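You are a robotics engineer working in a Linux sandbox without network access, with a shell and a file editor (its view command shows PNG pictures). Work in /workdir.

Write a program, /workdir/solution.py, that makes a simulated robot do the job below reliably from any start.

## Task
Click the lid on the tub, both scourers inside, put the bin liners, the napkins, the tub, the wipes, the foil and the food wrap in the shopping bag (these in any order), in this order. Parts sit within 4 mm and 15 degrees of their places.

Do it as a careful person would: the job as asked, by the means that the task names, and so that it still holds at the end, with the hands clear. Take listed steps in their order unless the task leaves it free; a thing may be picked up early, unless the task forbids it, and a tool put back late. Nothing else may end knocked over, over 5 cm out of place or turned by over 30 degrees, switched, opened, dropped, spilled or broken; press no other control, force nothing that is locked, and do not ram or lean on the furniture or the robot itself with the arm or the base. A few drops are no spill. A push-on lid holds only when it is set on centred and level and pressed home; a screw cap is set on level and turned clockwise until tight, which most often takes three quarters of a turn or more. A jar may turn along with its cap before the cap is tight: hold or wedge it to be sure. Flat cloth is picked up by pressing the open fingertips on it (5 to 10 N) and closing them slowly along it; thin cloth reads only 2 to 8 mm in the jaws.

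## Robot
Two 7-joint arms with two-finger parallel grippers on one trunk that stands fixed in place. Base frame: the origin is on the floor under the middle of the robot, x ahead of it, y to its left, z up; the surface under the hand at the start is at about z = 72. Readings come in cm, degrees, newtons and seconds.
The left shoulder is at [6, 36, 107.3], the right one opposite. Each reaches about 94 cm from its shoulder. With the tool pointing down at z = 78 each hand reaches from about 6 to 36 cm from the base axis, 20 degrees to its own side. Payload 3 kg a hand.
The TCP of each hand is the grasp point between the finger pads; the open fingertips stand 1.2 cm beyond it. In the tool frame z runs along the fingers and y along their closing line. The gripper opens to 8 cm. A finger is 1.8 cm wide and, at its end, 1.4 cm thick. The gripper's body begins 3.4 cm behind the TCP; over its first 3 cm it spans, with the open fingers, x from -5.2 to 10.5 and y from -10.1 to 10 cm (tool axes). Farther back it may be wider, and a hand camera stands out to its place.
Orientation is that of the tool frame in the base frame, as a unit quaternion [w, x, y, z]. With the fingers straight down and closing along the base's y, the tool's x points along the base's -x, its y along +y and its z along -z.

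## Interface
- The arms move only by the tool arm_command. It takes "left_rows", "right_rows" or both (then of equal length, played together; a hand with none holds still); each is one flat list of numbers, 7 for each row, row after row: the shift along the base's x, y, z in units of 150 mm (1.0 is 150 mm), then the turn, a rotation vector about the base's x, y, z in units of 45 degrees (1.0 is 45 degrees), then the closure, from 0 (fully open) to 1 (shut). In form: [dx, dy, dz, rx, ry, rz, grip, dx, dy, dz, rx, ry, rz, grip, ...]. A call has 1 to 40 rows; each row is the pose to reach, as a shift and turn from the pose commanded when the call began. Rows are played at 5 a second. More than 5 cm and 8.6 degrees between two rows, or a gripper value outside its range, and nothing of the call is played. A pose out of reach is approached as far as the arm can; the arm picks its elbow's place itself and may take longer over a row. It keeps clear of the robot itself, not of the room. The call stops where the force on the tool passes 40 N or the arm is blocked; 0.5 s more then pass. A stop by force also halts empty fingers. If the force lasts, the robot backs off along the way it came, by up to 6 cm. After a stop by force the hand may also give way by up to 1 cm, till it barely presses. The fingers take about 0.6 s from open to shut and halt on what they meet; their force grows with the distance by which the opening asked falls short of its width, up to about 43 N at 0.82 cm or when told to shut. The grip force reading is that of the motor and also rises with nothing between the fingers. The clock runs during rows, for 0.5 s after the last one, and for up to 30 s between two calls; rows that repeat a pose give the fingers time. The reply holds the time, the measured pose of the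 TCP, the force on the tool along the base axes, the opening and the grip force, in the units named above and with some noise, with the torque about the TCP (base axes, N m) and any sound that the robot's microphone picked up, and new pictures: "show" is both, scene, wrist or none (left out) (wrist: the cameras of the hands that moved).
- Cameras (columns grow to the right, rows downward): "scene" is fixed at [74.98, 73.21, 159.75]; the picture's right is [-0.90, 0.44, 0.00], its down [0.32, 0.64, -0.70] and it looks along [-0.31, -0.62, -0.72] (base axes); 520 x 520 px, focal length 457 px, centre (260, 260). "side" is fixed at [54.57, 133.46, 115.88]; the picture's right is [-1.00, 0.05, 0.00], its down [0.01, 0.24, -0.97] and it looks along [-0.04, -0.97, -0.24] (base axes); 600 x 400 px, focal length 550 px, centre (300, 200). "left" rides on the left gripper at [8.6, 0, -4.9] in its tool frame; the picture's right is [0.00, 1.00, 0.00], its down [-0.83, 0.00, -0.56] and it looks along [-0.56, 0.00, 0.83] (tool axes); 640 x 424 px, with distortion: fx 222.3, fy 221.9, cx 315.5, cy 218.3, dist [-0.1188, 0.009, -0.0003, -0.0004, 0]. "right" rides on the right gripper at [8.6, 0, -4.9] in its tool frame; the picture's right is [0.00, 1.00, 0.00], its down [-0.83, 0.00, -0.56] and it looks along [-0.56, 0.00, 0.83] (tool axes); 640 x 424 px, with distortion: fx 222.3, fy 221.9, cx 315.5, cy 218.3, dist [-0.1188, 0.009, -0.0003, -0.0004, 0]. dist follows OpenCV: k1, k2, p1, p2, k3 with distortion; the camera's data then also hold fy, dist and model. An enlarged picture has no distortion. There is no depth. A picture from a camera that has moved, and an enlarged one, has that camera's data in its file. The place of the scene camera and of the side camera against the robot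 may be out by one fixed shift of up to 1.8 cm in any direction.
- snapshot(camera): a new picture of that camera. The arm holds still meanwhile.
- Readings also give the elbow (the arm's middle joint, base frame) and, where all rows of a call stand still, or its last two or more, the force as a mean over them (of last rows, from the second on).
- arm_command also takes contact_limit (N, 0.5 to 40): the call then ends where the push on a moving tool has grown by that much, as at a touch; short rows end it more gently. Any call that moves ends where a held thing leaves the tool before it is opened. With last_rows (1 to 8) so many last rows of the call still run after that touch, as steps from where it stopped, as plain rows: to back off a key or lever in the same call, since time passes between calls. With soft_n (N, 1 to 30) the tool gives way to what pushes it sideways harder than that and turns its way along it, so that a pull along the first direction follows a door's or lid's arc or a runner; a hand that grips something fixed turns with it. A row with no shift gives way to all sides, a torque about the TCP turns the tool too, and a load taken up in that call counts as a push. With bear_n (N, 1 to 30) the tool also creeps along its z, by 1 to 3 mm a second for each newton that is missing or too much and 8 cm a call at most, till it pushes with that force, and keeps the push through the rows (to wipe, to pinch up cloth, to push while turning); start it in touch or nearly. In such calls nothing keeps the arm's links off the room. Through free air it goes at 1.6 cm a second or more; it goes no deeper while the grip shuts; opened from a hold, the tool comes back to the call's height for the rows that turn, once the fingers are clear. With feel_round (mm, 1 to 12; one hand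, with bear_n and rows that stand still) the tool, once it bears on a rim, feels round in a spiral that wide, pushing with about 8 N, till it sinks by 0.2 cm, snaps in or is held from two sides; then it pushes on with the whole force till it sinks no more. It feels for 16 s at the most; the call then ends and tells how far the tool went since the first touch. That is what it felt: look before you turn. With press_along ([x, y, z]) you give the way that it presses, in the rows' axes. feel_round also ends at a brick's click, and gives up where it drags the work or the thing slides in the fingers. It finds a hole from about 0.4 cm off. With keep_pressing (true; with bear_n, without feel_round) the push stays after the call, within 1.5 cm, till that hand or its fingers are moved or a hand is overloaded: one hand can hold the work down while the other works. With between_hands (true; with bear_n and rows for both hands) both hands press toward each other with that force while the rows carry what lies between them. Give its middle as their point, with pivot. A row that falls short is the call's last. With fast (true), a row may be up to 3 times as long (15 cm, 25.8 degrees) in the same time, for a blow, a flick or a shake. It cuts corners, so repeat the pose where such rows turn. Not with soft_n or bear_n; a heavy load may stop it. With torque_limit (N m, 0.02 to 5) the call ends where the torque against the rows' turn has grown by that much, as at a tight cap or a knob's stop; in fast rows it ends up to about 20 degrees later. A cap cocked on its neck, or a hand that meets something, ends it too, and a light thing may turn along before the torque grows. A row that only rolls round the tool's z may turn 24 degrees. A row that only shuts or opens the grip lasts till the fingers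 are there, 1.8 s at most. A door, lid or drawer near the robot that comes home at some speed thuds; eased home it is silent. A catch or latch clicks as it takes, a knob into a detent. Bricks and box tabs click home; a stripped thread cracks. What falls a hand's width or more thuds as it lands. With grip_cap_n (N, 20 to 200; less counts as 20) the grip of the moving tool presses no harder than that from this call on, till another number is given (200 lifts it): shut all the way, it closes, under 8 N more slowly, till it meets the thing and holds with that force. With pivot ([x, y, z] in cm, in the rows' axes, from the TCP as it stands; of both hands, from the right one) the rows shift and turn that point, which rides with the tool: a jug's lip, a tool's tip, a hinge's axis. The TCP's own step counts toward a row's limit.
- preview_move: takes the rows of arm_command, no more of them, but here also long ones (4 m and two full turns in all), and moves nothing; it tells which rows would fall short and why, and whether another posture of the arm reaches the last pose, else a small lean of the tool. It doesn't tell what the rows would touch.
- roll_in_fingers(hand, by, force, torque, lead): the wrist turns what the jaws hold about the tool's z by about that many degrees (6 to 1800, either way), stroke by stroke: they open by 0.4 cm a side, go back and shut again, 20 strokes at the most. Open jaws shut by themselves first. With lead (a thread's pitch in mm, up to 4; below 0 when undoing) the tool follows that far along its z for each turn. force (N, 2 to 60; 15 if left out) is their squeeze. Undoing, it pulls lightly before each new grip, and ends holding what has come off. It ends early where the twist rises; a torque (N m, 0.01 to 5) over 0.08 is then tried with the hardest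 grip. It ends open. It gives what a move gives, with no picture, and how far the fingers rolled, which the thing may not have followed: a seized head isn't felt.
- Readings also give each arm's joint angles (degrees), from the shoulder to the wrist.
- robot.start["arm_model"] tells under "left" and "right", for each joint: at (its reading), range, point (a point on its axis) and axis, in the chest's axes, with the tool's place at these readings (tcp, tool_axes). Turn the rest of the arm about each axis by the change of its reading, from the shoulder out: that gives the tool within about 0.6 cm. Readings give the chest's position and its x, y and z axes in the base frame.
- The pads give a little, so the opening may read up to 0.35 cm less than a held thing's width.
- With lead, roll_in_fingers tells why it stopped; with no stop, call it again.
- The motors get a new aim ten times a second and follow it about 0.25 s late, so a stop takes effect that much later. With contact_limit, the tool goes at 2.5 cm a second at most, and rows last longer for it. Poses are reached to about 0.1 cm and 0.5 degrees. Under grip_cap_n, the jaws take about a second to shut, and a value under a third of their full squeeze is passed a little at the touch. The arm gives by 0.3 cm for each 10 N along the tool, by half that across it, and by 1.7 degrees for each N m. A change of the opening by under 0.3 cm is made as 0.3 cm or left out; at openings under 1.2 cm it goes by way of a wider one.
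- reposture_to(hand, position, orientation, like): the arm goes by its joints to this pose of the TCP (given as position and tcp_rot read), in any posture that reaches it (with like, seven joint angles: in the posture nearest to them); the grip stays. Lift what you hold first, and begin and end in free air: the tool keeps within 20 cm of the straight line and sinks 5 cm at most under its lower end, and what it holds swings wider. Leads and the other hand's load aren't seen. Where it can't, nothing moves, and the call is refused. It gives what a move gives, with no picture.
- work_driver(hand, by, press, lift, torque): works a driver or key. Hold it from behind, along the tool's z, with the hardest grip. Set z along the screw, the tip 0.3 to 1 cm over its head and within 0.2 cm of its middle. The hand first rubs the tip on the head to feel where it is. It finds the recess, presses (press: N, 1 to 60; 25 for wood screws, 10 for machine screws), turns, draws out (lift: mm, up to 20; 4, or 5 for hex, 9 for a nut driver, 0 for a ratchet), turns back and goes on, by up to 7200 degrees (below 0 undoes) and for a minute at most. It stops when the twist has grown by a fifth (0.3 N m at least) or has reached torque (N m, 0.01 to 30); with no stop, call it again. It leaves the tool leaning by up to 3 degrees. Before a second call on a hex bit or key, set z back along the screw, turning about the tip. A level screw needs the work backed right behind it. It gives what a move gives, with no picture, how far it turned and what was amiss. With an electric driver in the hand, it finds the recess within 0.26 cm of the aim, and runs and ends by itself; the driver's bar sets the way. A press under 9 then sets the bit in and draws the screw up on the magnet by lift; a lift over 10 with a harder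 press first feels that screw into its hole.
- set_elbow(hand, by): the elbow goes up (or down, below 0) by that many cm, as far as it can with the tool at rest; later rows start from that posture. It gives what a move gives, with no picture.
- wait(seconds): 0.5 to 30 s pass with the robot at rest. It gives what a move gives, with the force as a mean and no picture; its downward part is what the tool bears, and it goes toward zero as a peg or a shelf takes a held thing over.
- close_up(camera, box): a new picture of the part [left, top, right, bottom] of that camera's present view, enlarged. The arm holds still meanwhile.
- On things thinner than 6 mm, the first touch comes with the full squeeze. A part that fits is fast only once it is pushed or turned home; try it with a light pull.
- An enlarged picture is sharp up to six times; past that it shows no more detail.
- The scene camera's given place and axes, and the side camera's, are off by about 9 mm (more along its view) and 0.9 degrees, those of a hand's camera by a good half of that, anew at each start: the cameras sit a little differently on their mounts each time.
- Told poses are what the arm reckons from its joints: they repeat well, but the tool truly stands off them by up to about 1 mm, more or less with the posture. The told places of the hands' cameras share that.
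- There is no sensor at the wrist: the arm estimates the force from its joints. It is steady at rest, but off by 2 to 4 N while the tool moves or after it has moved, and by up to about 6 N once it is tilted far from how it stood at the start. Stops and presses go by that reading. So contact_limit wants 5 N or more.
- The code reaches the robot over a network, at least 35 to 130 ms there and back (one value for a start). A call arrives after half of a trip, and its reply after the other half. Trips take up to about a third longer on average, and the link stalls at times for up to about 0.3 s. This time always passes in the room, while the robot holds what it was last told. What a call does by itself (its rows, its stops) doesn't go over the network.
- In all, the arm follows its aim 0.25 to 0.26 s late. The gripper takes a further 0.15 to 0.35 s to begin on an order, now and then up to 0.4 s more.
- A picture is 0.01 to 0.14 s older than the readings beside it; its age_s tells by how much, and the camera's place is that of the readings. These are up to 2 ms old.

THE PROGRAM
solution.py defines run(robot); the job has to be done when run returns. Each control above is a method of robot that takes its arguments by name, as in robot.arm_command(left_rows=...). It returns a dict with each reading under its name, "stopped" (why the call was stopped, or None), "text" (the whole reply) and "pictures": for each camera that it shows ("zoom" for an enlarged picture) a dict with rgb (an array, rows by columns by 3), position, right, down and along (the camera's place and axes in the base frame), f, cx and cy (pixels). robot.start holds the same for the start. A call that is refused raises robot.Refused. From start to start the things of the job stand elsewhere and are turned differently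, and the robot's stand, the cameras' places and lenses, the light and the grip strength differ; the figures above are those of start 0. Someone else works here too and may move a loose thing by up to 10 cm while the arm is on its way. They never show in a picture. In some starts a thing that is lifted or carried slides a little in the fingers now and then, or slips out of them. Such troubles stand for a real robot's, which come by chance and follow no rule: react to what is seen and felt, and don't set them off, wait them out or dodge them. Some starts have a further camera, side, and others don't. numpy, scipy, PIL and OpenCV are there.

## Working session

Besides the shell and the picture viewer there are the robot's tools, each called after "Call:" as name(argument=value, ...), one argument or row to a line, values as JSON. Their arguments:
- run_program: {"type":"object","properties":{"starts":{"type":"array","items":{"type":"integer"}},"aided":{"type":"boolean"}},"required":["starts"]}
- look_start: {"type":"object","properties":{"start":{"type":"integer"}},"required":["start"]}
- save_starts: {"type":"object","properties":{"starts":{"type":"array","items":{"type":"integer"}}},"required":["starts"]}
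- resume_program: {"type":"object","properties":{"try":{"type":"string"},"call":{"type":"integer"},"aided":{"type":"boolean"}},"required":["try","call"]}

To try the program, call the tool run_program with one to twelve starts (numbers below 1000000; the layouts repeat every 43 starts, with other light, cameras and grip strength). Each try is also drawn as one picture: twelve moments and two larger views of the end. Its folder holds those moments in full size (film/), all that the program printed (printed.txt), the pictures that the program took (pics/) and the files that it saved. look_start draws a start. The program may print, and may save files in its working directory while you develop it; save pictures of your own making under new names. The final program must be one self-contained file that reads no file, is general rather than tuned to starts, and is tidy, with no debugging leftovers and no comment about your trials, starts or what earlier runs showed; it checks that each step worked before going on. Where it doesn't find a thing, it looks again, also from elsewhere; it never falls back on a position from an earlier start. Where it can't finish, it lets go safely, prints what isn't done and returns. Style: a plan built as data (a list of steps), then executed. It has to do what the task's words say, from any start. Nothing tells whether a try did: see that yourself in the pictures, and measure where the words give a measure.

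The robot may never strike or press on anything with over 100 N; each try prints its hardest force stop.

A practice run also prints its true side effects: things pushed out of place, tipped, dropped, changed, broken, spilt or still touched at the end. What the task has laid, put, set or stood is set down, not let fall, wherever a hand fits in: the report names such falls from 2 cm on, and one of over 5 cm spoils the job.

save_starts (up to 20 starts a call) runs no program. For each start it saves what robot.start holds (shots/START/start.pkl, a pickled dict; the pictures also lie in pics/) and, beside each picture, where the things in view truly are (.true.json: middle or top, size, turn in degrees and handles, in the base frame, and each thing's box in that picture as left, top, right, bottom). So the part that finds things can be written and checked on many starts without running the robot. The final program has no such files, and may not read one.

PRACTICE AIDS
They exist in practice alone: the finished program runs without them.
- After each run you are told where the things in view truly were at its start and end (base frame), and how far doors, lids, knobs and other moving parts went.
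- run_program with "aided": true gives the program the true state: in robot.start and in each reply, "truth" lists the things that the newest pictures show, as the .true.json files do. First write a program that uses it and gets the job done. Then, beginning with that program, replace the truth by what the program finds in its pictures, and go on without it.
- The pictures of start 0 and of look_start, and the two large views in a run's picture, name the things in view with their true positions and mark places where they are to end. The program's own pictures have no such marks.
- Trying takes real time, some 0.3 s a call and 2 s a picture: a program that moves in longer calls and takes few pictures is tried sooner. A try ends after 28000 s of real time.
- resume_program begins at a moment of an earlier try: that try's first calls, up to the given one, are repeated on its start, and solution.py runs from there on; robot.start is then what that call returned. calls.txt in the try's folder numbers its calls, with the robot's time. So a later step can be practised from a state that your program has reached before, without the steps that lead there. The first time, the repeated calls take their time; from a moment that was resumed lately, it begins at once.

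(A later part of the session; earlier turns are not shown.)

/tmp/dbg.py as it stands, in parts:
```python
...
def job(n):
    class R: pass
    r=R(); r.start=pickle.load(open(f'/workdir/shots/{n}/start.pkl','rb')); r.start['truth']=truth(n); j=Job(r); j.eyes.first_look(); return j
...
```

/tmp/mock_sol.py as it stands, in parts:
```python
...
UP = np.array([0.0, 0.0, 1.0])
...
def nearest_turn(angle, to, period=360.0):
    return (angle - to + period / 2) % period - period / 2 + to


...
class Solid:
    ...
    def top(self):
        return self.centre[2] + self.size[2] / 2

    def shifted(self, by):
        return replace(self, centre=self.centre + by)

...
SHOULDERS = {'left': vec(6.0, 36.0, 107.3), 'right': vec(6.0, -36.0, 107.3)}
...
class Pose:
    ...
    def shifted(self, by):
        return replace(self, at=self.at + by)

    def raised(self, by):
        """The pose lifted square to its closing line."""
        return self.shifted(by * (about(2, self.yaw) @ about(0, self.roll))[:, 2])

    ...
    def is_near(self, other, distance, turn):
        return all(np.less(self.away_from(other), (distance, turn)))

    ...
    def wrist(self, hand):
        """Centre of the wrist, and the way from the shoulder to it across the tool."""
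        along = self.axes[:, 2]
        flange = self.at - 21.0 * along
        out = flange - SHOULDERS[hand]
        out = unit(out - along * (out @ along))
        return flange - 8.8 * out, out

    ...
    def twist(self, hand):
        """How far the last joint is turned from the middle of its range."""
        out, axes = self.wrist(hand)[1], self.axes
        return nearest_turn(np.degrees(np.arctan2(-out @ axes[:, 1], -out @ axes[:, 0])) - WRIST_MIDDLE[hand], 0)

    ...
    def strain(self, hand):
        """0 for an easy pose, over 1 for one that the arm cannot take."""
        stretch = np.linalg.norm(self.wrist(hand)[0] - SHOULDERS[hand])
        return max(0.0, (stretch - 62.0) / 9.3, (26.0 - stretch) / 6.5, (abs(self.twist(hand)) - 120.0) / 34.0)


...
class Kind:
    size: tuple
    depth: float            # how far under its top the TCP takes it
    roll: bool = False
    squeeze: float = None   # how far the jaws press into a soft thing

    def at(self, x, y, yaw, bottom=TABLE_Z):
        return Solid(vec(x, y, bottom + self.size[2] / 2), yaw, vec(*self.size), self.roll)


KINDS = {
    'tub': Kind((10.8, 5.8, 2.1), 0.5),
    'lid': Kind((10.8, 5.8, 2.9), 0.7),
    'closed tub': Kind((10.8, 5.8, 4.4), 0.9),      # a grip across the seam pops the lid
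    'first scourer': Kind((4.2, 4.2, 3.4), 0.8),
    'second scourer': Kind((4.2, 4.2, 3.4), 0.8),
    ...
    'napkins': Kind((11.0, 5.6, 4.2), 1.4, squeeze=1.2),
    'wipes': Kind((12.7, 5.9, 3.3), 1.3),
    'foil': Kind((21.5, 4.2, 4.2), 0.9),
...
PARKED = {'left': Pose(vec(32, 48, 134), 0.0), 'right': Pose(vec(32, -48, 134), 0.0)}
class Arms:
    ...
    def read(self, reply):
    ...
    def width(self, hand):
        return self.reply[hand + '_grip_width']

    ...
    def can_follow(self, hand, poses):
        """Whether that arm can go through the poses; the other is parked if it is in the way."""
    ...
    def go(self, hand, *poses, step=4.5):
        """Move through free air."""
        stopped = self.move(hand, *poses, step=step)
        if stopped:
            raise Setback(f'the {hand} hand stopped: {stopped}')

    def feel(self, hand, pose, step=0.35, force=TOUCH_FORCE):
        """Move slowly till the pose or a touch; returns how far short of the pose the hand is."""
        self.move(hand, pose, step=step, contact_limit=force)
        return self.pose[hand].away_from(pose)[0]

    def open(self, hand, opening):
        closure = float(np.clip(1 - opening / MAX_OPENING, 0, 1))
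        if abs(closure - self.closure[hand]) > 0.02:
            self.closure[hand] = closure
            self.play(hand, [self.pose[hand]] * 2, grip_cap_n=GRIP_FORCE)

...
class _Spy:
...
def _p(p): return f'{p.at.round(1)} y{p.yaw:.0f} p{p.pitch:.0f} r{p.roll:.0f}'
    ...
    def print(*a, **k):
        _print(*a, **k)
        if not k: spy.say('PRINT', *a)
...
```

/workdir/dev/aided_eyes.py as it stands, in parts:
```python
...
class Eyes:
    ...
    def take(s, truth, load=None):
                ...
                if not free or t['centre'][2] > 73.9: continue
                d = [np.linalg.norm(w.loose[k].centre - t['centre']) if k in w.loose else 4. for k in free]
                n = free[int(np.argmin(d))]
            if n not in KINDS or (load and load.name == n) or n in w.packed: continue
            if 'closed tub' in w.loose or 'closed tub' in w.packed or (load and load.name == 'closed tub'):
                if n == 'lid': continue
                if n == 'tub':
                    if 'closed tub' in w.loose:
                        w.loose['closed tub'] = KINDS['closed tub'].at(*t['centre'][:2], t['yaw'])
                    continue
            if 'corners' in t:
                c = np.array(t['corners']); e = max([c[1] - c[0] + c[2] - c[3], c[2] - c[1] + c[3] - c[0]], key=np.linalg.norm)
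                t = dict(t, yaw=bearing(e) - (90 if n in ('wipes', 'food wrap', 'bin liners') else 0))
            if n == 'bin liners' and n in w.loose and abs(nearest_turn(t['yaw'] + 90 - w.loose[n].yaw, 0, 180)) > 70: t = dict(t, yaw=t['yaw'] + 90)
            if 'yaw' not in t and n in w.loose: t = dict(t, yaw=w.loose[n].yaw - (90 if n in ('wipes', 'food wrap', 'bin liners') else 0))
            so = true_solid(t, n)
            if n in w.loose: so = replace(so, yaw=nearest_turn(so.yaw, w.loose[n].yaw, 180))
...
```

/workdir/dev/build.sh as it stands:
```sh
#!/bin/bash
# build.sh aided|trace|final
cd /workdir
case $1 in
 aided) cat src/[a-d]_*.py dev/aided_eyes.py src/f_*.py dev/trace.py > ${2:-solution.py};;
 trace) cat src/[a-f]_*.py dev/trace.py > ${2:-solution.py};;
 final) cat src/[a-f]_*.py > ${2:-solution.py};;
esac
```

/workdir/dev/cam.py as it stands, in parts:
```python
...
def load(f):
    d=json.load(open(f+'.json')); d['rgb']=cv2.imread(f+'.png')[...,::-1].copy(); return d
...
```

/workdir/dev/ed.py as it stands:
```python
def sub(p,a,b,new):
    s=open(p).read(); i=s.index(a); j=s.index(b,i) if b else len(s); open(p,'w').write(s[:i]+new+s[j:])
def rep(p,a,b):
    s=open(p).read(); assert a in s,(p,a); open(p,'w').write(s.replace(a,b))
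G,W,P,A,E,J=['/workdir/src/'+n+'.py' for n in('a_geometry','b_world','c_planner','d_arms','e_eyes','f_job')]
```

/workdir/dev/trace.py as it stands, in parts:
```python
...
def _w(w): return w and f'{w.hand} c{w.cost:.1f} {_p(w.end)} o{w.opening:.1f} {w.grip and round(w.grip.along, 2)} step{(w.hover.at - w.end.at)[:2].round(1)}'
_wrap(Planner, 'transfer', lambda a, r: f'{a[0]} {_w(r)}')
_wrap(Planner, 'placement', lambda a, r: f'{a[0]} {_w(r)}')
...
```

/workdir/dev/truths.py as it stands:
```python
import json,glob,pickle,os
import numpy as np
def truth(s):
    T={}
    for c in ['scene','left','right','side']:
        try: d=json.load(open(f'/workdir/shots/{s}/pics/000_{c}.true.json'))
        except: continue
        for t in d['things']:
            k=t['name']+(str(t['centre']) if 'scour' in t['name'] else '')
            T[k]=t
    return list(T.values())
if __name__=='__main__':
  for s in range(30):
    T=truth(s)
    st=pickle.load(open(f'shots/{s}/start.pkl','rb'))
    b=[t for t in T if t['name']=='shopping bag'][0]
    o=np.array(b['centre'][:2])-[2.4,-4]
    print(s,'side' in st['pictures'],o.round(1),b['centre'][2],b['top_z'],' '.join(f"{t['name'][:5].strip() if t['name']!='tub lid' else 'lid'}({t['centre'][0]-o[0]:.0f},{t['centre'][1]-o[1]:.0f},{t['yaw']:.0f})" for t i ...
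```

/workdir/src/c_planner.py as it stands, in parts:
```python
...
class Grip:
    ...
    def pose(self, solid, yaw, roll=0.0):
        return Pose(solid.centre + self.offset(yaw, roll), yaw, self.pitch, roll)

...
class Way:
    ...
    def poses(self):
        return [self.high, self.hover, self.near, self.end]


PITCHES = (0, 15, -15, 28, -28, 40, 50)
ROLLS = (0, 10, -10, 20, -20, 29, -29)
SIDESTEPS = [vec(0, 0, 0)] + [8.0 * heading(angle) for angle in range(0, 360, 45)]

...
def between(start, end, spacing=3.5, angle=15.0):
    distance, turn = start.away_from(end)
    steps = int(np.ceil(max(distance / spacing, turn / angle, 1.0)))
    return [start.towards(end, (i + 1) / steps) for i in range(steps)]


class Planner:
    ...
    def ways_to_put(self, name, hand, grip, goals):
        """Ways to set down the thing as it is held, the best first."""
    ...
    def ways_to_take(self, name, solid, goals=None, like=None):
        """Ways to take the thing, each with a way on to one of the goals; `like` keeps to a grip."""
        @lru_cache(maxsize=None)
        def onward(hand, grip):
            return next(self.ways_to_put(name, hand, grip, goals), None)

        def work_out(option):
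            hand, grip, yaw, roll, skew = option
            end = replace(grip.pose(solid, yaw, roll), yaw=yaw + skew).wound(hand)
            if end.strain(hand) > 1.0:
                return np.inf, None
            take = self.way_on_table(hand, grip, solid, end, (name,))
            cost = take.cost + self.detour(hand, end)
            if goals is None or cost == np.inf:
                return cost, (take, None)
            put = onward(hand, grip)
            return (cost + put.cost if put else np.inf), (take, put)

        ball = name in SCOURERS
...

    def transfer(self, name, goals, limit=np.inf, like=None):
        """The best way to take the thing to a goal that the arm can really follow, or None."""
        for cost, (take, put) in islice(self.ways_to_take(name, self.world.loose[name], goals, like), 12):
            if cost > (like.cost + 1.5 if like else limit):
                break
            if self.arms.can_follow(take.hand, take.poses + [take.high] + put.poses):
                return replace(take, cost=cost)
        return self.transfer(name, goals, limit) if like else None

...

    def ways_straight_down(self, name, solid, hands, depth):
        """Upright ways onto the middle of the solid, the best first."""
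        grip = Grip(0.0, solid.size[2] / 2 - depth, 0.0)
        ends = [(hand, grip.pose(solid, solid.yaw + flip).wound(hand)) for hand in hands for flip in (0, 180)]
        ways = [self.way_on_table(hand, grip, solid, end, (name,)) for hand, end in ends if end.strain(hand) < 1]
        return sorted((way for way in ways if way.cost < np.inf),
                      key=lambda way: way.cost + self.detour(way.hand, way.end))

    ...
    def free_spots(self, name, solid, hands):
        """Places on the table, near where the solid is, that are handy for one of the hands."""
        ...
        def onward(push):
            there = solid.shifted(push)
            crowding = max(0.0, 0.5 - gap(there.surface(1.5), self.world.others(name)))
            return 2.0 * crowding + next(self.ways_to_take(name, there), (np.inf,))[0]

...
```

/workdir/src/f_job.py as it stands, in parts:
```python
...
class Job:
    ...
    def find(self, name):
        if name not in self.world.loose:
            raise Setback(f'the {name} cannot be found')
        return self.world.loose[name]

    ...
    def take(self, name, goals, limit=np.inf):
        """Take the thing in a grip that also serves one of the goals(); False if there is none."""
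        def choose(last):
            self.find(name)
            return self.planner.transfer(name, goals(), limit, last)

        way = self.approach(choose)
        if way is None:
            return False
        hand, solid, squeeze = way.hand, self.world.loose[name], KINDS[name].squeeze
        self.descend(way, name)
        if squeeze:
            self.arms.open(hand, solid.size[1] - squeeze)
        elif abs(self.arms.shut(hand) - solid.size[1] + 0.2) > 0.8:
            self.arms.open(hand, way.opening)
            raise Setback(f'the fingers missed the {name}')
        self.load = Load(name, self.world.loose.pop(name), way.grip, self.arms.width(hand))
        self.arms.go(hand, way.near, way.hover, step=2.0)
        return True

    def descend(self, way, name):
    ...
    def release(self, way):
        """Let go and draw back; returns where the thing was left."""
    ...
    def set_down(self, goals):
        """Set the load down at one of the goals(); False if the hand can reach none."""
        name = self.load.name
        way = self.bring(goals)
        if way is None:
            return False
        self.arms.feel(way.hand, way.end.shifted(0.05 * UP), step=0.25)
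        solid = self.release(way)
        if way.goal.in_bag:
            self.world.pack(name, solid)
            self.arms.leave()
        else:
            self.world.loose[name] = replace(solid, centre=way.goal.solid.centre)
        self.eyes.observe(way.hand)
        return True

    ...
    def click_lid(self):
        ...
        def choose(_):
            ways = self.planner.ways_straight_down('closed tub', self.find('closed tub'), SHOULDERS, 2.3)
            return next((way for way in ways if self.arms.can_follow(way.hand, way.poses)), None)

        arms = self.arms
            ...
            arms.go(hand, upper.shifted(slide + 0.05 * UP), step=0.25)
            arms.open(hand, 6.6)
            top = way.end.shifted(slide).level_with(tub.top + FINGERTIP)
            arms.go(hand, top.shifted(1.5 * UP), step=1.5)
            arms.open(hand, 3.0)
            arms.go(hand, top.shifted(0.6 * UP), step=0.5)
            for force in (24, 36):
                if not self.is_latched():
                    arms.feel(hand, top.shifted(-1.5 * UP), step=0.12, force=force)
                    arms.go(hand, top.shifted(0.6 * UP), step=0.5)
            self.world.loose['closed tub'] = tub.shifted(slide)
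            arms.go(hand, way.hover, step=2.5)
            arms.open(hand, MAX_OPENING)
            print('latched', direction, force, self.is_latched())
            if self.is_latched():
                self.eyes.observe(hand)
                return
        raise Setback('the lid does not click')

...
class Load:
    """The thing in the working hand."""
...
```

```bash
cd /workdir && sed -n '/bin liners/,$p' runs/014_start2/log.txt | cut -c1-330 | sed -n '1,26p'; cat dev/mock.py; cat /tmp/dbg.py
```

```text
#137 t=194.9 ===== put_in_bag ['bin liners']
#137 t=194.9 transfer 0.9s bin liners None
#137 t=194.9 free_spots 2.1s bin liners ['left', 'right'] 80
#138 t=194.9 preview left hand would fall short: row 7, 8, 9, 10, 11, 12 (row 7: the arm is stretched; short by 5.3 cm and 37.0 degrees; another posture of the arm reaches the last pose)
#138 t=194.9 transfer 1.5s bin liners None
#138 t=194.9 shove 0.0s bin liners None None
#139 t=194.9 preview left hand would fall short: row 7, 8, 9, 10, 11, 12 (row 7: the arm is stretched; short by 5.3 cm and 37.0 degrees; another posture of the arm reaches the last pose)
#140 t=194.9 preview left hand would fall short: row 7, 8, 9, 10, 11, 12 (row 7: the arm is stretched; short by 6.1 cm and 43.0 degrees; another posture of the arm reaches the last pose)
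#140 t=194.9 transfer 1.5s bin liners None
#140 t=194.9 PRINT Setback: no hand can get at the bin liners
#141 t=194.9 shot 19 right
#142 t=194.9 viewpoint 0.0s left [ 71.5  39.  112.1] y-0 p0 r0
#143 t=206.4 r 17 [32.05, -47.97, 133.97] F [0.9, 1.6, -1.4] w 4.86 ff 0.1 
#144 t=209.5 l 12 [71.58, 39.0, 112.08] F [-1.2, 2.1, 0.6] w 7.98 ff 0.0 
#145 t=209.5 shot 20 left
#146 t=209.5 viewpoint 0.0s right [ 71.5 -27.  112.1] y0 p0 r0
#147 t=212.7 l 12 [32.01, 48.03, 133.97] F [-0.9, 0.2, -0.1] w 7.98 ff 0.0 
#148 t=216.8 r 13 [71.51, -27.1, 112.2] F [-1.5, 2.1, -0.4] w 4.86 ff 0.1 
#149 t=216.8 shot 21 right
#149 t=216.8 transfer 0.9s bin liners None
#149 t=216.8 free_spots 2.1s bin liners ['left', 'right'] 80
#150 t=216.8 preview left hand would fall short: row 7, 8, 9, 10, 11, 12 (row 7: the arm is stretched; short by 5.1 cm and 36.0 degrees; another posture of the arm reaches the last pose)
#150 t=216.8 transfer 1.4s bin liners None
#150 t=216.8 shove 0.0s bin liners None None
#151 t=216.8 preview left hand would fall short: row 7, 8, 9, 10, 11, 12 (row 7: the arm is stretched; short by 5.1 cm and 36.0 degrees; another posture of the arm reaches the last pose)
#152 t=216.8 preview left hand would fall short: row 7, 8, 9, 10, 11, 12 (row 7: the arm is stretched; short by 6.2 cm and 44.0 degrees; another posture of the arm reaches the last pose)
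# kinematic stand-in: checks the planner's choices on the saved layouts
import sys,os,pickle,importlib.util,numpy as np,time
sys.path.insert(0,'/workdir/dev')
from truths import truth
from scipy.spatial.transform import Rotation as Rot
os.system('/workdir/dev/build.sh aided /tmp/mock_sol.py')
sp=importlib.util.spec_from_file_location('ms','/tmp/mock_sol.py'); M=importlib.util.module_from_spec(sp); sys.modules['ms']=M; sp.loader.exec_module(M)
class R:
    class Refused(Exception): pass
    def __init__(s,n):
        s.start=pickle.load(open(f'/workdir/shots/{n}/start.pkl','rb')); s.start['truth']=truth(n); s.r={k:v for k,v in s.start.items() if k not in('pictures','truth')}; s.r['text']='heard: snap'
    def preview_move(s,**k): return dict(text='ok')
    def snapshot(s,camera): return dict(truth=[],pictures={'a':{}})
    def arm_command(s,**k):
        h='left' if 'left_rows' in k else 'right'; rows=np.reshape(k[h+'_rows'],(-1,7)); assert len(rows)<=40
        pp=np.vstack([[0]*3,rows[:,:3]*15]); assert np.linalg.norm(np.diff(pp,axis=0),axis=1).max()<5
        rr=Rot.from_rotvec(np.vstack([[0]*3,rows[:,3:6]*45]),degrees=True); assert np.degrees((rr[1:]*rr[:-1].inv()).magnitude()).max()<8.6
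        r=dict(s.r); r[h+'_position']=list((np.array(r[h+'_position'])+pp[-1]).round(2)); w,x,y,z=r[h+'_tcp_rot']
        x,y,z,w=(rr[-1]*Rot.from_quat([x,y,z,w])).as_quat(); r[h+'_tcp_rot']=[w,x,y,z]; r['time']=round(r['time']+.2*len(rows)+.6,1)
        if rows[-1,6]<1: r[h+'_grip_width']=8*(1-rows[-1,6])
        elif not s.spy.job.load:
            L=s.spy.job.world.loose.values(); t=min(L,key=lambda t:t.distance(r[h+'_position'])); r[h+'_grip_width']=t.size[1]-.1
        r[h+'_position']=[float(v) for v in r[h+'_position']]; s.r=r; return r
for n in map(int,sys.argv[1:]):
    os.makedirs(f'/tmp/mock/{n}',exist_ok=True); os.chdir(f'/tmp/mock/{n}')
    r=R(n); I=M._Spy.__init__
    def init(s,rb,I=I): I(s,rb); rb.spy=s
    M._Spy.__init__=init; t=time.time(); print('--- start',n); M.run(r); M._Spy.__init__=I; print('cpu',round(time.time()-t,1))
import sys,os,pickle,importlib.util,numpy as np
sys.path.insert(0,'/workdir/dev')
from truths import truth
os.system('/workdir/dev/build.sh aided /tmp/mock_sol.py')
sp=importlib.util.spec_from_file_location('ms','/tmp/mock_sol.py'); M=importlib.util.module_from_spec(sp); sys.modules['ms']=M; sp.loader.exec_module(M)
from ms import *
def job(n):
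    class R: pass
    r=R(); r.start=pickle.load(open(f'/workdir/shots/{n}/start.pkl','rb')); r.start['truth']=truth(n); j=Job(r); j.eyes.first_look(); return j
for n,name,hand in((2,'bin liners','left'),(9,'napkins','right')):
    j=job(n); s=j.world.loose[name]; out=[]
    for flip,sh,pitch,roll,skew in product((0,180),(0,1.5,-1.5,3,-3),(0,15,-15,28,-28,40,50),ROLLS if s.roll else (0,),(0,22,-22)):
        if abs(sh)>s.size[0]/2-2.4: continue
        g=Grip(sh,s.size[2]/2-KINDS[name].depth,pitch); e=g.pose(s,s.yaw+flip,roll); e=replace(e,yaw=e.yaw+skew).wound(hand)
        st=np.linalg.norm(e.wrist(hand)[0]-SHOULDERS[hand])
        if st<72: out.append((round(st,1),round(e.yaw),sh,pitch,roll,skew,round(e.strain(hand),2),round(j.planner.way_on_table(hand,g,s,e,(name,)).cost,1),round(e.body(hand)[:,2].min(),1),round(e.fingers(7.8)[:,2].min(),1),round(gap(e.body(hand),[s]),1)))
    print(n,len(out)); 
    for o in sorted(out,key=lambda o:(o[7],o[0]))[:14]: print(*o)
```

```bash
cd /workdir && export OMP_NUM_THREADS=1 && sed -i '/^for n,name,hand/,$d' /tmp/dbg.py && cp /tmp/dbg.py dev/dbg.py && cat > /tmp/t.py <<'E'
exec(open('/workdir/dev/dbg.py').read())
j=job(2); j.arms.pose['left']=PARKED['left']; n='bin liners'; s=j.world.loose[n]
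for k in ('food wrap',): j.world.loose.pop(k)
print(s, j.world.table)
sp=j.planner.free_spots(n,s,['left','right'])
for c,(t,p) in islice(j.planner.ways_to_take(n,s,sp),4):
    print(round(c,1),t.hand,t.grip)
    last=PARKED['left']
    for q in t.poses+[t.high]+p.poses:
        print('   ',len(between(last,q,np.inf,70.)),M._p(q),round(q.strain('left'),2),round(q.twist('left')),round(np.linalg.norm(q.wrist('left')[0]-SHOULDERS['left']),1)); last=q
E
python3 /tmp/t.py
```

```text
Solid(centre=array([88.9, 19.5, 74.6]), yaw=252.0, size=array([8.5, 5.2, 5.2]), roll=True) Solid(centre=array([72.5,  6. , 72. ]), yaw=0.0, size=array([ 55., 120.,   0.]), roll=False)Traceback (most recent call last):
  File "/tmp/t.py", line 5, in <module>
    sp=j.planner.free_spots(n,s,['left','right'])
  File "/tmp/mock_sol.py", line 1253, in g
    t = _time.process_time(); r = f(self, *a, **k); self.arms.robot.say(name, f'{_time.process_time() - t:.1f}s', fmt(a, r)); return r
                                                    ^^^^^^^^^^^^^^^^^^^
AttributeError: 'R' object has no attribute 'say'
```

```bash
cd /workdir && export OMP_NUM_THREADS=1 && sed -i 's/    class R: pass/    class R:\n        def say(s,*a): pass/' dev/dbg.py && python3 /tmp/t.py; tail -1 /tmp/mock_sol.py; wc -l /tmp/mock_sol.py
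```

```text
Solid(centre=array([88.9, 19.5, 74.6]), yaw=252.0, size=array([8.5, 5.2, 5.2]), roll=True) Solid(centre=array([72.5,  6. , 72. ]), yaw=0.0, size=array([ 55., 120.,   0.]), roll=False)
11.0 left Grip(along=1.2, rise=np.float64(0.9000000000000001), pitch=40)
    2 [87.8 20.6 98. ] y96 p40 r-20 0.51 131 66.8
    1 [87.8 20.6 82.4] y96 p40 r-20 0.62 123 67.7
    1 [87.8 20.6 78.8] y96 p40 r-20 0.69 121 68.4
    1 [89.  20.7 75.4] y96 p40 r-20 0.91 119 70.4
    1 [87.8 20.6 98. ] y96 p40 r-20 0.51 131 66.8
    1 [79.  29.2 98. ] y90 p40 r0 0.42 134 64.9
    1 [79.  29.2 82.7] y90 p40 r0 0.32 127 65.0
    1 [79.  29.2 79.1] y90 p40 r0 0.38 125 65.5
    1 [79.  29.2 75.5] y90 p40 r0 0.45 123 66.2
12.6 left Grip(along=1.2, rise=np.float64(0.9000000000000001), pitch=50)
    2 [87.8 20.6 98. ] y96 p50 r-20 0.55 125 67.1
    1 [87.8 20.6 82.4] y96 p50 r-20 0.69 116 68.4
    1 [87.8 20.6 78.8] y96 p50 r-20 0.77 113 69.2
    1 [89.  20.7 75.4] y96 p50 r-20 0.99 111 71.2
    1 [87.8 20.6 98. ] y96 p50 r-20 0.55 125 67.1
    1 [79.  29.2 98. ] y90 p50 r0 0.38 133 65.0
    1 [79.  29.2 82.7] y90 p50 r0 0.39 124 65.6
    1 [79.  29.2 79.1] y90 p50 r0 0.46 122 66.2
    1 [79.  29.2 75.5] y90 p50 r0 0.54 120 67.0
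    _print('end', spy.t)
1270 /tmp/mock_sol.py
```

```bash
cd /workdir && export OMP_NUM_THREADS=1 && python3 - <<'E'
exec(open('dev/ed.py').read())
rep(W,"""    squeeze: float = None   # how far the jaws press into a soft thing
""","""    squeeze: float = None   # how far the jaws press into a soft thing
    tilt: float = 0.0       # how far off level it is carried
""")
rep(W,"""    'closed tub': Kind((10.8, 5.8, 4.4), 0.9),      # a grip across the seam pops the lid
""","""    'closed tub': Kind((10.8, 5.8, 4.4), 0.9, tilt=5.0),
""")
rep(W,"Kind((12.7, 5.9, 3.3), 1.3)","Kind((12.7, 5.9, 3.3), 1.3, squeeze=1.2)")
sub(P,"    def transfer(self","    def ways_straight_down",'''    def first_followable(self, ways, lead=()):
        """The first way that the arm can really follow; ways like a refused one are passed over."""
        refused = []
        for way in islice(ways, 60):
            if any(way.hand == other.hand and way.end.is_near(other.end, 8.0, 15.0) for other in refused):
                continue
            if self.arms.can_follow(way.hand, [*lead, *way.poses]):
                return way
            refused.append(way)
            if len(refused) == 6:
                break
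        return None

    def transfer(self, name, goals, limit=np.inf, like=None):
        """The best way to take the thing such that it can go on to a goal, or None."""
        for cost, take in islice(self.ways_to_take(name, self.world.loose[name], goals, like), 12):
            if cost > (like.cost + 1.5 if like else limit):
                break
            if self.arms.can_follow(take.hand, take.poses) and self.first_followable(
                    self.ways_to_put(name, take.hand, take.grip, goals), take.poses + [take.high]):
                return replace(take, cost=cost)
        return self.transfer(name, goals, limit) if like else None

    def placement(self, name, hand, grip, goals):
        return self.first_followable(self.ways_to_put(name, hand, grip, goals))

''')
rep(P,'''                return cost, (take, None)
            put = onward(hand, grip)
            return (cost + put.cost if put else np.inf), (take, put)
''','''                return cost, take
            put = onward(hand, grip)
            return (cost + put.cost if put else np.inf), take
''')
rep(P,'''"""Ways to take the thing, each with a way on to one of the goals; `like` keeps to a grip."""''','''"""Ways to take the thing, with the cost of going on to a goal; `like` keeps to a grip."""''')
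rep(J,'''        self.load = Load(name, self.world.loose.pop(name), way.grip, self.arms.width(hand))
        self.arms.go(hand, way.near, way.hover, step=2.0)
        return True
''','''        tilt = KINDS[name].tilt * (-1 if way.grip.pitch > 0 else 1)
        self.load = Load(name, self.world.loose.pop(name), way.tilted(tilt).grip, self.arms.width(hand))
        way = self.arms.way = way.tilted(tilt)
        self.arms.go(hand, way.end.raised(0.8), way.near, way.hover, step=2.0)
        return True
''')
rep(P,'''        return [self.high, self.hover, self.near, self.end]
''','''        return [self.high, self.hover, self.near, self.end]

    def tilted(self, by):
        high, hover, near, end, grip = (replace(part, pitch=part.pitch + by) for part in self.poses + [self.grip])
        return replace(self, high=high, hover=hover, near=near, end=end, grip=grip)
''')
rep(J,"self.arms.feel(way.hand, way.end.shifted(0.05 * UP), step=0.25)\n        solid = self.release(way)\n        if way","dip = self.load.solid.size[0] / 2 * np.sin(np.radians(KINDS[name].tilt))\n        self.arms.feel(way.hand, way.end.shifted((0.05 + dip) * UP), step=0.25)\n        solid = self.release(way).shifted(-dip * UP)\n        if way")
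rep(J,'''            ways = self.planner.ways_straight_down('closed tub', self.find('closed tub'), SHOULDERS, 2.3)
            return next((way for way in ways if self.arms.can_follow(way.hand, way.poses)), None)
''','''            return self.planner.first_followable(
                self.planner.ways_straight_down('closed tub', self.find('closed tub'), SHOULDERS, 2.3))
''')
E
sed -i "s/_wrap(Planner, 'transfer'/_wrap(Planner, 'transfer'/" dev/trace.py
python3 dev/mock.py 2 8 | tail; grep -n -B3 -A22 "=== click_lid" runs/014_start14/log.txt | cut -c1-140 | tail -20; python3 - <<'E'
import pickle
for r in ('014_start14','014_start17'):
  for s in pickle.load(open(f'/workdir/runs/{r}/shots.pkl','rb')):
    if s['step'].startswith(('click','set_lid')): print(r,s['n'],s['step'][:7],[(t['name'],t['centre'],t.get('yaw'),t.get('tilt')) for t in s['truth'] if t['name'][:3]=='tub'])
E
```

```text
--- start 2
latched -1 36 True
pinch 4.1000000000000005
end 326.2
cpu 21.7
--- start 8
latched -1 36 True
pinch 4.1000000000000005
end 298.0
cpu 18.0
143-#137 t=178.9 l 1 [76.92, 13.84, 81.18] F [-0.7, -0.6, -0.3] w 8.01 ff 0.0 
144-#138 t=180.1 l 3 [76.83, 13.69, 77.69] F [0.6, -0.1, -0.1] w 8.01 ff 0.0 
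145-#139 t=183.1 l 12 [76.97, 13.86, 74.09] F [-0.4, -0.9, 1.2] w 8.01 ff 0.0 {'contact_limit': 8}
146-#140 t=185.5 l 4 [76.97, 13.86, 74.1] F [-0.5, -0.7, 1.3] w 5.8 ff 19.7 
147-#141 t=186.7 l 2 [76.97, 13.86, 74.1] F [-0.7, -1.0, 1.2] w 6.6 ff 0.1 
148-#142 t=187.9 l 3 [76.81, 13.81, 75.71] F [-1.4, 0.0, -1.2] w 6.6 ff 0.1 
149-#143 t=189.7 l 4 [76.85, 13.83, 75.73] F [-1.1, 0.1, 0.9] w 5.8 ff 19.4 
150-#144 t=191.3 l 5 [76.5, 13.03, 75.77] F [-1.0, -0.5, -0.2] w 5.8 ff 19.1 
151-#145 t=192.7 l 2 [76.46, 12.96, 75.77] F [-1.0, -0.7, 0.0] w 6.6 ff 0.1 
152-#146 t=194.1 l 4 [76.47, 13.06, 79.09] F [-0.1, -1.0, 0.0] w 6.6 ff 0.0 
153-#147 t=196.3 l 2 [76.47, 13.06, 79.08] F [-0.1, -1.0, 0.0] w 3.01 ff 0.0 
154-#148 t=197.5 l 3 [76.45, 13.03, 78.17] F [-1.9, -0.9, -0.3] w 3.01 ff 0.1 
155-#149 t=201.5 l 19 [76.58, 13.02, 77.97] F [-0.6, 0.3, 2.4] w 2.99 ff 0.1 {'contact_limit': 24} stopped in row 17 (left hand): the force 
156-#150 t=202.7 l 2 [76.35, 13.05, 78.05] F [0.5, -1.8, -1.8] w 3.01 ff 0.0 
157-#151 t=206.8 l 18 [76.68, 12.92, 77.89] F [-7.6, 2.4, 27.7] w 3.03 ff 0.5 {'contact_limit': 36}
158-#152 t=207.8 l 2 [76.66, 12.93, 77.91] F [0.6, -1.2, 20.6] w 3.03 ff 0.6 
159-#153 t=209.2 l 3 [76.4, 14.0, 79.76] F [0.1, -0.6, -0.8] w 3.01 ff 0.0 
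160-#154 t=210.8 l 2 [76.41, 13.98, 79.85] F [0.0, -0.6, -0.4] w 8.01 ff 0.2 
161-#154 t=210.8 PRINT latched -1 36 False
162-#156 t=211.7 l 1 [76.46, 13.0, 81.26] F [0.1, 0.0, -0.3] w 8.01 ff 0.1 
014_start14 115 set_lid [('tub', [76.9, 13.8, 73.0], 60.0, 0), ('tub lid', [68.8, 24.9, 73.4], -34.0, 0)]
014_start14 125 set_lid [('tub', [76.9, 13.8, 73.0], 60.0, 0), ('tub lid', [76.7, 13.4, 82.7], -120.0, 1)]
014_start14 135 click_l [('tub', [76.9, 13.8, 73.0], 60.0, 0), ('tub lid', [76.7, 13.4, 75.2], -120.0, 4)]
014_start14 157 click_l [('tub', [76.4, 13.6, 73.0], 60.0, 0), ('tub lid', [76.0, 13.0, 75.2], -120.0, 4)]
014_start14 175 click_l [('tub', [76.5, 13.9, 73.0], 60.0, 0), ('tub lid', [76.5, 13.9, 74.9], -120.0, 0)]
014_start17 87 set_lid [('tub', [46.5, -14.3, 73.0], 29.0, 0), ('tub lid', [55.8, -1.2, 73.4], -158.0, 0)]
014_start17 97 set_lid [('tub', [46.5, -14.3, 73.0], 29.0, 0), ('tub lid', [46.2, -14.6, 82.7], -151.0, 0)]
014_start17 107 click_l [('tub', [46.5, -14.3, 73.0], 29.0, 0), ('tub lid', [46.2, -14.5, 75.2], -151.0, 3)]
014_start17 129 click_l [('tub', [46.0, -14.4, 73.0], 30.0, 0), ('tub lid', [45.4, -14.8, 75.2], -151.0, 4)]
014_start17 147 click_l [('tub', [46.2, -14.5, 73.0], 30.0, 0), ('tub lid', [46.2, -14.5, 74.9], -150.0, 0)]
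```

```bash
cd /workdir && python3 - <<'E'
exec(open('dev/ed.py').read())
rep('dev/aided_eyes.py',"KINDS['closed tub'].at(*t['centre'][:2], t['yaw'])","KINDS['closed tub'].at(*t['centre'][:2], nearest_turn(t['yaw'], w.loose['closed tub'].yaw, 180))")
rep(J,"""force=force)
                    arms.go(hand, top.shifted(0.6 * UP), step=0.5)
""","""force=force)
                    arms.go(hand, top.shifted(0.9 * UP), step=0.5)
""")
E
dev/build.sh aided
```

```text
(no output)
```

Call:
run_program(
  starts=[1,2,8,5,11,12],
  aided=true,
)

```text
start 1: the program ran to its end; ended at 427 s after 354 calls; force stops 0; side effects: none; picture: runs/029_start1/film.png
truly, at the start (base frame, cm): tub middle [35.7, 13.4, 73.0], turned -100.0 degrees; steel scourer middle [30.4, 26.6, 73.7], turned 105.0 degrees; steel scourer middle [66.6, -1.4, 73.7], turned 5.0 degrees; tub lid middle [42.1, 35.1, 73.4], turned -46.0 degrees; bin liners middle [55.2, 22.6, 74.6], turned 106.0 degrees; shopping bag middle [42.4, -14.0, 79.2]; napkins middle [60.9, -35.1, 74.1], turned 3.0 degrees; wipes middle [54.4, -56.8, 73.6], turned 76.0 degrees; foil middle [31.7, -43.5, 74.1], turned -88.0 degrees; food wrap middle [39.5, -47.6, 74.1], turned 171.0 degrees
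truly, at the end (base frame, cm): tub middle [35.6, 13.3, 73.0], turned -103.0 degrees; steel scourer middle [35.9, 15.8, 74.6], turned -161.0 degrees; steel scourer middle [34.9, 10.9, 74.1], turned -1.0 degrees; tub lid middle [38.3, -18.1, 77.7], turned -13.0 degrees; bin liners middle [38.1, -5.1, 74.6], turned 133.0 degrees; shopping bag middle [41.7, -14.0, 79.3]; napkins middle [45.6, -11.3, 78.3]; wipes middle [42.1, -14.4, 81.3]; foil middle [41.5, -12.6, 74.1], turned 36.0 degrees; food wrap middle [41.9, -20.8, 74.1], turned 129.0 degrees
latched -1 36 True
pinch 0.21
Setback: the right hand stopped: stopped in row 6 (right hand): the held thing left the tool; the commanded pose is now the measured one
end 427.2

start 2: the program ran to its end; ended at 451 s after 349 calls; force stops 0; side effects: none; picture: runs/029_start2/film.png
truly, at the start (base frame, cm): tub middle [70.4, 36.2, 73.0], turned 23.0 degrees; steel scourer middle [56.0, 52.4, 73.7], turned -117.0 degrees; steel scourer middle [53.5, 36.6, 73.7], turned -57.0 degrees; tub lid middle [73.3, 47.9, 73.4], turned -12.0 degrees; bin liners middle [88.9, 19.5, 74.6], turned 162.0 degrees; shopping bag middle [62.4, 6.0, 79.2]; napkins middle [85.3, -22.7, 74.1], turned 36.0 degrees; wipes middle [84.5, -34.5, 73.6], turned -95.0 degrees; foil middle [51.1, -26.3, 74.1], turned -80.0 degrees; food wrap middle [63.3, -21.7, 74.1], turned 176.0 degrees
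truly, at the end (base frame, cm): tub middle [70.8, 36.1, 73.0], turned 27.0 degrees; steel scourer middle [68.6, 35.0, 74.4], turned -93.0 degrees; steel scourer middle [73.1, 37.2, 74.4], turned -64.0 degrees; tub lid middle [59.6, 1.5, 77.8], turned -22.0 degrees; bin liners middle [58.1, 14.9, 74.6], turned -47.0 degrees; shopping bag middle [62.3, 6.2, 78.4]; napkins middle [66.3, 8.1, 78.3]; wipes middle [62.0, 5.4, 81.4]; foil middle [62.4, 6.4, 74.2], turned -137.0 degrees; food wrap middle [62.2, -0.9, 74.2], turned 129.0 degrees
Setback: the left hand stopped: stopped in row 7 (left hand): the held thing left the tool; the commanded pose is now the measured one
Setback: the lid slipped out
latched -1 36 True
pinch 0.0
end 451.4

start 8: the program ran to its end; ended at 419 s after 341 calls; force stops 0; side effects: none; picture: runs/029_start8/film.png
truly, at the start (base frame, cm): tub middle [43.8, 28.5, 73.0], turned -180.0 degrees; steel scourer middle [61.2, 23.3, 73.7], turned 29.0 degrees; steel scourer middle [33.4, 42.9, 73.7], turned -146.0 degrees; tub lid middle [50.0, 41.0, 73.4], turned -89.0 degrees; bin liners middle [63.7, 40.8, 74.6], turned -56.0 degrees; shopping bag middle [47.4, 1.0, 79.2]; napkins middle [73.8, -14.0, 74.1], turned 51.0 degrees; wipes middle [55.9, -36.6, 73.6], turned -34.0 degrees; foil middle [36.2, -40.2, 74.1], turned -85.0 degrees; food wrap middle [43.9, -29.5, 74.1], turned -177.0 degrees
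truly, at the end (base frame, cm): tub middle [44.0, 28.7, 73.0], turned -179.0 degrees; steel scourer middle [46.5, 28.8, 74.4], turned -54.0 degrees; steel scourer middle [41.7, 28.8, 74.5], turned -164.0 degrees; tub lid middle [44.0, -3.9, 77.8], turned -20.0 degrees; bin liners middle [43.1, 9.8, 74.6], turned 134.0 degrees; shopping bag middle [47.2, 1.2, 78.0]; napkins middle [50.6, 2.7, 78.3]; wipes middle [46.6, 0.4, 81.4]; foil middle [46.3, 2.0, 74.3], turned 44.0 degrees; food wrap middle [47.2, -5.2, 74.2], turned -52.0 degrees
latched -1 36 True
pinch 0.02
Setback: the right hand stopped: stopped in row 1 (right hand): the held thing left the tool; the commanded pose is now the measured one
end 418.6

start 5: the program ran to its end; ended at 386 s after 317 calls; force stops 0; side effects: none; picture: runs/029_start5/film.png
truly, at the start (base frame, cm): tub middle [54.8, 8.0, 73.0], turned 171.0 degrees; steel scourer middle [39.6, 21.2, 73.7], turned -36.0 degrees; steel scourer middle [42.4, 2.8, 73.7], turned 129.0 degrees; tub lid middle [71.2, 0.6, 73.4], turned -81.0 degrees; bin liners middle [60.9, 20.7, 74.6], turned 100.0 degrees; shopping bag middle [47.4, -19.0, 79.2]; napkins middle [79.0, -40.6, 74.1], turned -5.0 degrees; wipes middle [65.0, -68.8, 73.6], turned -122.0 degrees; foil middle [36.6, -47.1, 74.1], turned 95.0 degrees; food wrap middle [47.7, -46.6, 74.1], turned -176.0 degrees
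truly, at the end (base frame, cm): tub middle [56.9, 6.2, 73.0], turned 117.0 degrees; steel scourer middle [55.6, 8.5, 74.1], turned 83.0 degrees; steel scourer middle [58.0, 4.1, 74.1], turned 156.0 degrees; tub lid middle [56.9, 6.2, 74.9], turned -63.0 degrees; bin liners middle [43.8, -10.8, 74.6], turned -45.0 degrees; shopping bag middle [47.5, -19.0, 79.1]; napkins middle [79.0, -40.6, 74.1], turned -5.0 degrees; wipes middle [65.0, -68.8, 73.6], turned -122.0 degrees; foil middle [46.6, -18.3, 74.1], turned -138.0 degrees; food wrap middle [47.3, -26.4, 74.1], turned -51.0 degrees
Setback: the left hand stopped: stopped in row 9 (left hand): the held thing left the tool; the commanded pose is now the measured one
Setback: the tub slipped out
latched -1 36 True
pinch 0.0
Setback: the right hand stopped: stopped in row 7 (right hand): the held thing left the tool; the commanded pose is now the measured one
Setback: the foil slipped out
Setback: the right hand stopped: stopped in row 7 (right hand): the held thing left the tool; the commanded pose is now the measured one
Setback: the closed tub slipped out
Setback: the closed tub cannot be found
Not done: bag the tub; bag the napkins; bag the wipes; withdraw the hands
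end 386.3

start 11: the program ran to its end; ended at 425 s after 329 calls; force stops 0; side effects: wipes was let fall 4 cm into its place; picture: runs/029_start11/film.png
truly, at the start (base frame, cm): tub middle [35.8, 16.4, 73.0], turned -168.0 degrees; steel scourer middle [38.3, 34.2, 73.7], turned -141.0 degrees; steel scourer middle [34.5, 25.1, 73.7], turned -17.0 degrees; tub lid middle [60.9, 26.4, 73.4], turned -79.0 degrees; bin liners middle [52.0, 7.9, 74.6], turned 161.0 degrees; shopping bag middle [42.4, -14.0, 79.2]; napkins middle [58.1, -28.5, 74.1], turned -96.0 degrees; wipes middle [70.3, -48.7, 73.6], turned 159.0 degrees; foil middle [31.5, -57.0, 74.1], turned 85.0 degrees; food wrap middle [40.3, -43.2, 74.1], turned 169.0 degrees
truly, at the end (base frame, cm): 
latched -1 36 True
pinch 0.87
end 424.6

start 12: the program ran to its end; ended at 414 s after 337 calls; force stops 0; side effects: none; picture: runs/029_start12/film.png
truly, at the start (base frame, cm): tub middle [69.3, 23.3, 73.0], turned -108.0 degrees; steel scourer middle [50.6, 34.2, 73.7], turned 61.0 degrees; steel scourer middle [52.4, 19.6, 73.7], turned 50.0 degrees; tub lid middle [64.0, 38.0, 73.4], turned -130.0 degrees; bin liners middle [80.4, 18.5, 74.6], turned 107.0 degrees; shopping bag middle [62.4, -4.0, 79.2]; napkins middle [85.0, -24.5, 74.1], turned 144.0 degrees; wipes middle [84.2, -50.7, 73.6], turned 31.0 degrees; foil middle [52.6, -41.1, 74.1], turned -95.0 degrees; food wrap middle [60.5, -41.2, 74.1], turned -174.0 degrees
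truly, at the end (base frame, cm): tub middle [59.0, -8.9, 77.3], turned -19.0 degrees; steel scourer middle [61.4, -9.8, 78.3], turned -143.0 degrees; steel scourer middle [56.6, -8.2, 78.3], turned -85.0 degrees; tub lid middle [59.0, -8.9, 79.1], turned -19.0 degrees; bin liners middle [58.7, 4.1, 74.6], turned -46.0 degrees; shopping bag middle [61.7, -4.0, 79.3]; napkins middle [65.1, -1.6, 78.3]; wipes middle [61.9, -4.5, 82.0]; foil middle [61.6, -3.1, 74.1], turned -138.0 degrees; food wrap middle [62.1, -10.7, 74.1], turned 128.0 degrees
latched -1 36 True
pinch 0.21
end 414.2
```

```bash
cd /workdir && for s in 1 2 8; do grep -B3 'heard:.*pop' runs/029_start$s/log.txt | cut -c1-150; done; grep -A12 "=== put_in_bag \['closed" runs/029_start5/log.txt | cut -c1-170 | tail -4;  grep -B3 -A3 "held thing" runs/029_start5/log.txt | cut -c1-170 | tail -9; grep -B2 -A2 "held thing" runs/029_start8/log.txt runs/029_start1/log.txt | cut -c1-170
```

```text
#242 t=296.7 r 3 [35.92, 13.99, 79.05] F [-0.4, 0.0, 0.4] w 7.98 ff 0.0 
#243 t=299.7 r 12 [35.85, 14.03, 75.51] F [-0.8, 0.0, 0.8] w 7.98 ff 0.1 {'contact_limit': 8}
#244 t=302.4 r 4 [35.86, 14.03, 75.51] F [-1.3, 0.1, 0.4] w 5.82 ff 17.8 
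#245 t=304.6 r 8 [35.83, 13.97, 82.72] F [-0.9, 0.0, -1.2] w 5.82 ff 17.1  heard: pop
#271 t=350.6 l 3 [70.05, 36.01, 79.05] F [-0.3, 1.0, 2.3] w 8.02 ff 0.1 
#272 t=353.6 l 12 [69.91, 36.02, 75.56] F [-0.4, -0.4, 1.8] w 8.02 ff 0.0 {'contact_limit': 8}
#273 t=356.2 l 4 [69.91, 36.02, 75.57] F [-0.7, -0.3, 1.6] w 5.81 ff 20.2 
#274 t=358.4 l 8 [70.04, 35.96, 82.67] F [-1.3, 1.3, -1.9] w 5.81 ff 19.5  heard: pop
#223 t=281.9 r 3 [44.55, 28.61, 79.0] F [0.0, 1.8, -0.5] w 8.0 ff 0.0 
#224 t=284.9 r 12 [44.5, 28.58, 75.53] F [-0.2, 1.6, -0.7] w 8.0 ff 0.2 {'contact_limit': 8}
#225 t=287.3 r 4 [44.51, 28.58, 75.53] F [0.1, 1.6, -1.6] w 5.8 ff 20.3 
#226 t=289.5 r 8 [44.52, 28.66, 82.71] F [0.7, 2.4, 0.8] w 5.8 ff 19.7  heard: pop
#301 t=366.9 r 1 [56.78, 6.46, 82.69] F [-1.9, 1.2, -1.1] w 8.0 ff 0.0 
#302 t=368.1 r 3 [56.8, 6.34, 79.11] F [-1.4, 2.2, -0.8] w 8.0 ff 0.1 
#303 t=371.0 r 12 [56.86, 6.38, 75.52] F [-2.8, 0.7, -0.3] w 8.0 ff 0.0 {'contact_limit': 8}
#304 t=373.6 r 4 [56.86, 6.37, 75.52] F [-2.7, 0.6, -0.3] w 5.8 ff 20.2 
--
#302 t=368.1 r 3 [56.8, 6.34, 79.11] F [-1.4, 2.2, -0.8] w 8.0 ff 0.1 
#303 t=371.0 r 12 [56.86, 6.38, 75.52] F [-2.8, 0.7, -0.3] w 8.0 ff 0.0 {'contact_limit': 8}
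#304 t=373.6 r 4 [56.86, 6.37, 75.52] F [-2.7, 0.6, -0.3] w 5.8 ff 20.2 
#305 t=375.5 r 8 [56.75, 6.47, 81.07] F [-1.3, 0.8, 1.2] w 4.44 ff 0.2  stopped in row 7 (right hand): the held thing left the tool; the commanded pose is now the measure
#305 t=375.5 PRINT Setback: the right hand stopped: stopped in row 7 (right hand): the held thing left the tool; the commanded pose is now the measured one
#305 t=375.5 free_spots 0.7s closed tub ('left', 'right') 80
#306 t=375.5 placement 0.0s closed tub right c0.1 [56.   7.  75.5] y120 p5 r0 o8.0 0.0 step[0. 0.]
#307 t=377.1 r 1 [56.0, 7.0, 82.66] F [-0.5, 1.2, -0.2] w 0.48 ff 0.1 
runs/029_start8/log.txt-#253 t=318.7 r 3 [73.8, -14.02, 78.3] F [1.9, 2.3, 0.2] w 8.0 ff 0.0 
runs/029_start8/log.txt-#254 t=321.7 r 12 [73.79, -13.99, 74.87] F [0.4, 0.1, 1.6] w 8.0 ff 0.0 {'contact_limit': 8}
runs/029_start8/log.txt:#255 t=323.8 r 2 [73.79, -13.99, 74.88] F [0.2, 0.1, 1.7] w 4.32 ff 3.1  stopped in row 2 (right hand): the held thing left the tool; the commande
runs/029_start8/log.txt-#256 t=325.8 r 7 [73.75, -14.02, 81.97] F [1.2, 1.4, 1.1] w 4.31 ff 2.6 
runs/029_start8/log.txt-#257 t=325.8 placement 0.0s napkins right c1.0 [50.8  3.5 79.7] y0 p0 r0 o6.3 0.0 step[-1.2 -0.8]
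--
runs/029_start8/log.txt-#286 t=357.6 placement 0.0s wipes right c0.5 [46.9  0.8 83.2] y48 p0 r0 o6.6 0.0 step[-0.1  0.1]
runs/029_start8/log.txt-#287 t=359.5 r 6 [55.87, -36.64, 97.97] F [0.6, -0.1, 0.0] w 4.72 ff 3.5 
runs/029_start8/log.txt:#288 t=360.1 r 10 [55.44, -34.9, 97.95] F [-0.4, 0.8, -0.1] w 4.72 ff 3.3  stopped in row 1 (right hand): the held thing left the tool; the comman
runs/029_start8/log.txt:#288 t=360.1 PRINT Setback: the right hand stopped: stopped in row 1 (right hand): the held thing left the tool; the commanded pose is now the mea
runs/029_start8/log.txt-#288 t=360.1 free_spots 0.6s wipes ('left', 'right') 80
runs/029_start8/log.txt-#289 t=360.1 placement 0.2s wipes right c0.2 [ 56. -33.  74.] y60 p0 r0 o8.0 0.0 step[0. 0.]
--
runs/029_start1/log.txt-#302 t=368.0 r 12 [54.39, -56.85, 74.07] F [-0.4, 0.2, 1.0] w 8.0 ff 0.1 {'contact_limit': 8}
runs/029_start1/log.txt-#303 t=370.2 r 2 [54.38, -56.87, 74.08] F [-0.5, 0.0, 1.2] w 4.74 ff 3.8 
runs/029_start1/log.txt:#304 t=371.7 r 7 [54.43, -56.7, 79.03] F [-0.5, 0.4, -2.3] w 4.71 ff 3.2  stopped in row 6 (right hand): the held thing left the tool; the command
runs/029_start1/log.txt:#304 t=371.7 PRINT Setback: the right hand stopped: stopped in row 6 (right hand): the held thing left the tool; the commanded pose is now the mea
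runs/029_start1/log.txt-#304 t=371.7 free_spots 0.6s wipes ('left', 'right') 80
runs/029_start1/log.txt-#305 t=371.7 placement 0.0s wipes right c0.1 [ 55. -56.  74.] y0 p0 r0 o8.0 0.0 step[0. 0.]
```

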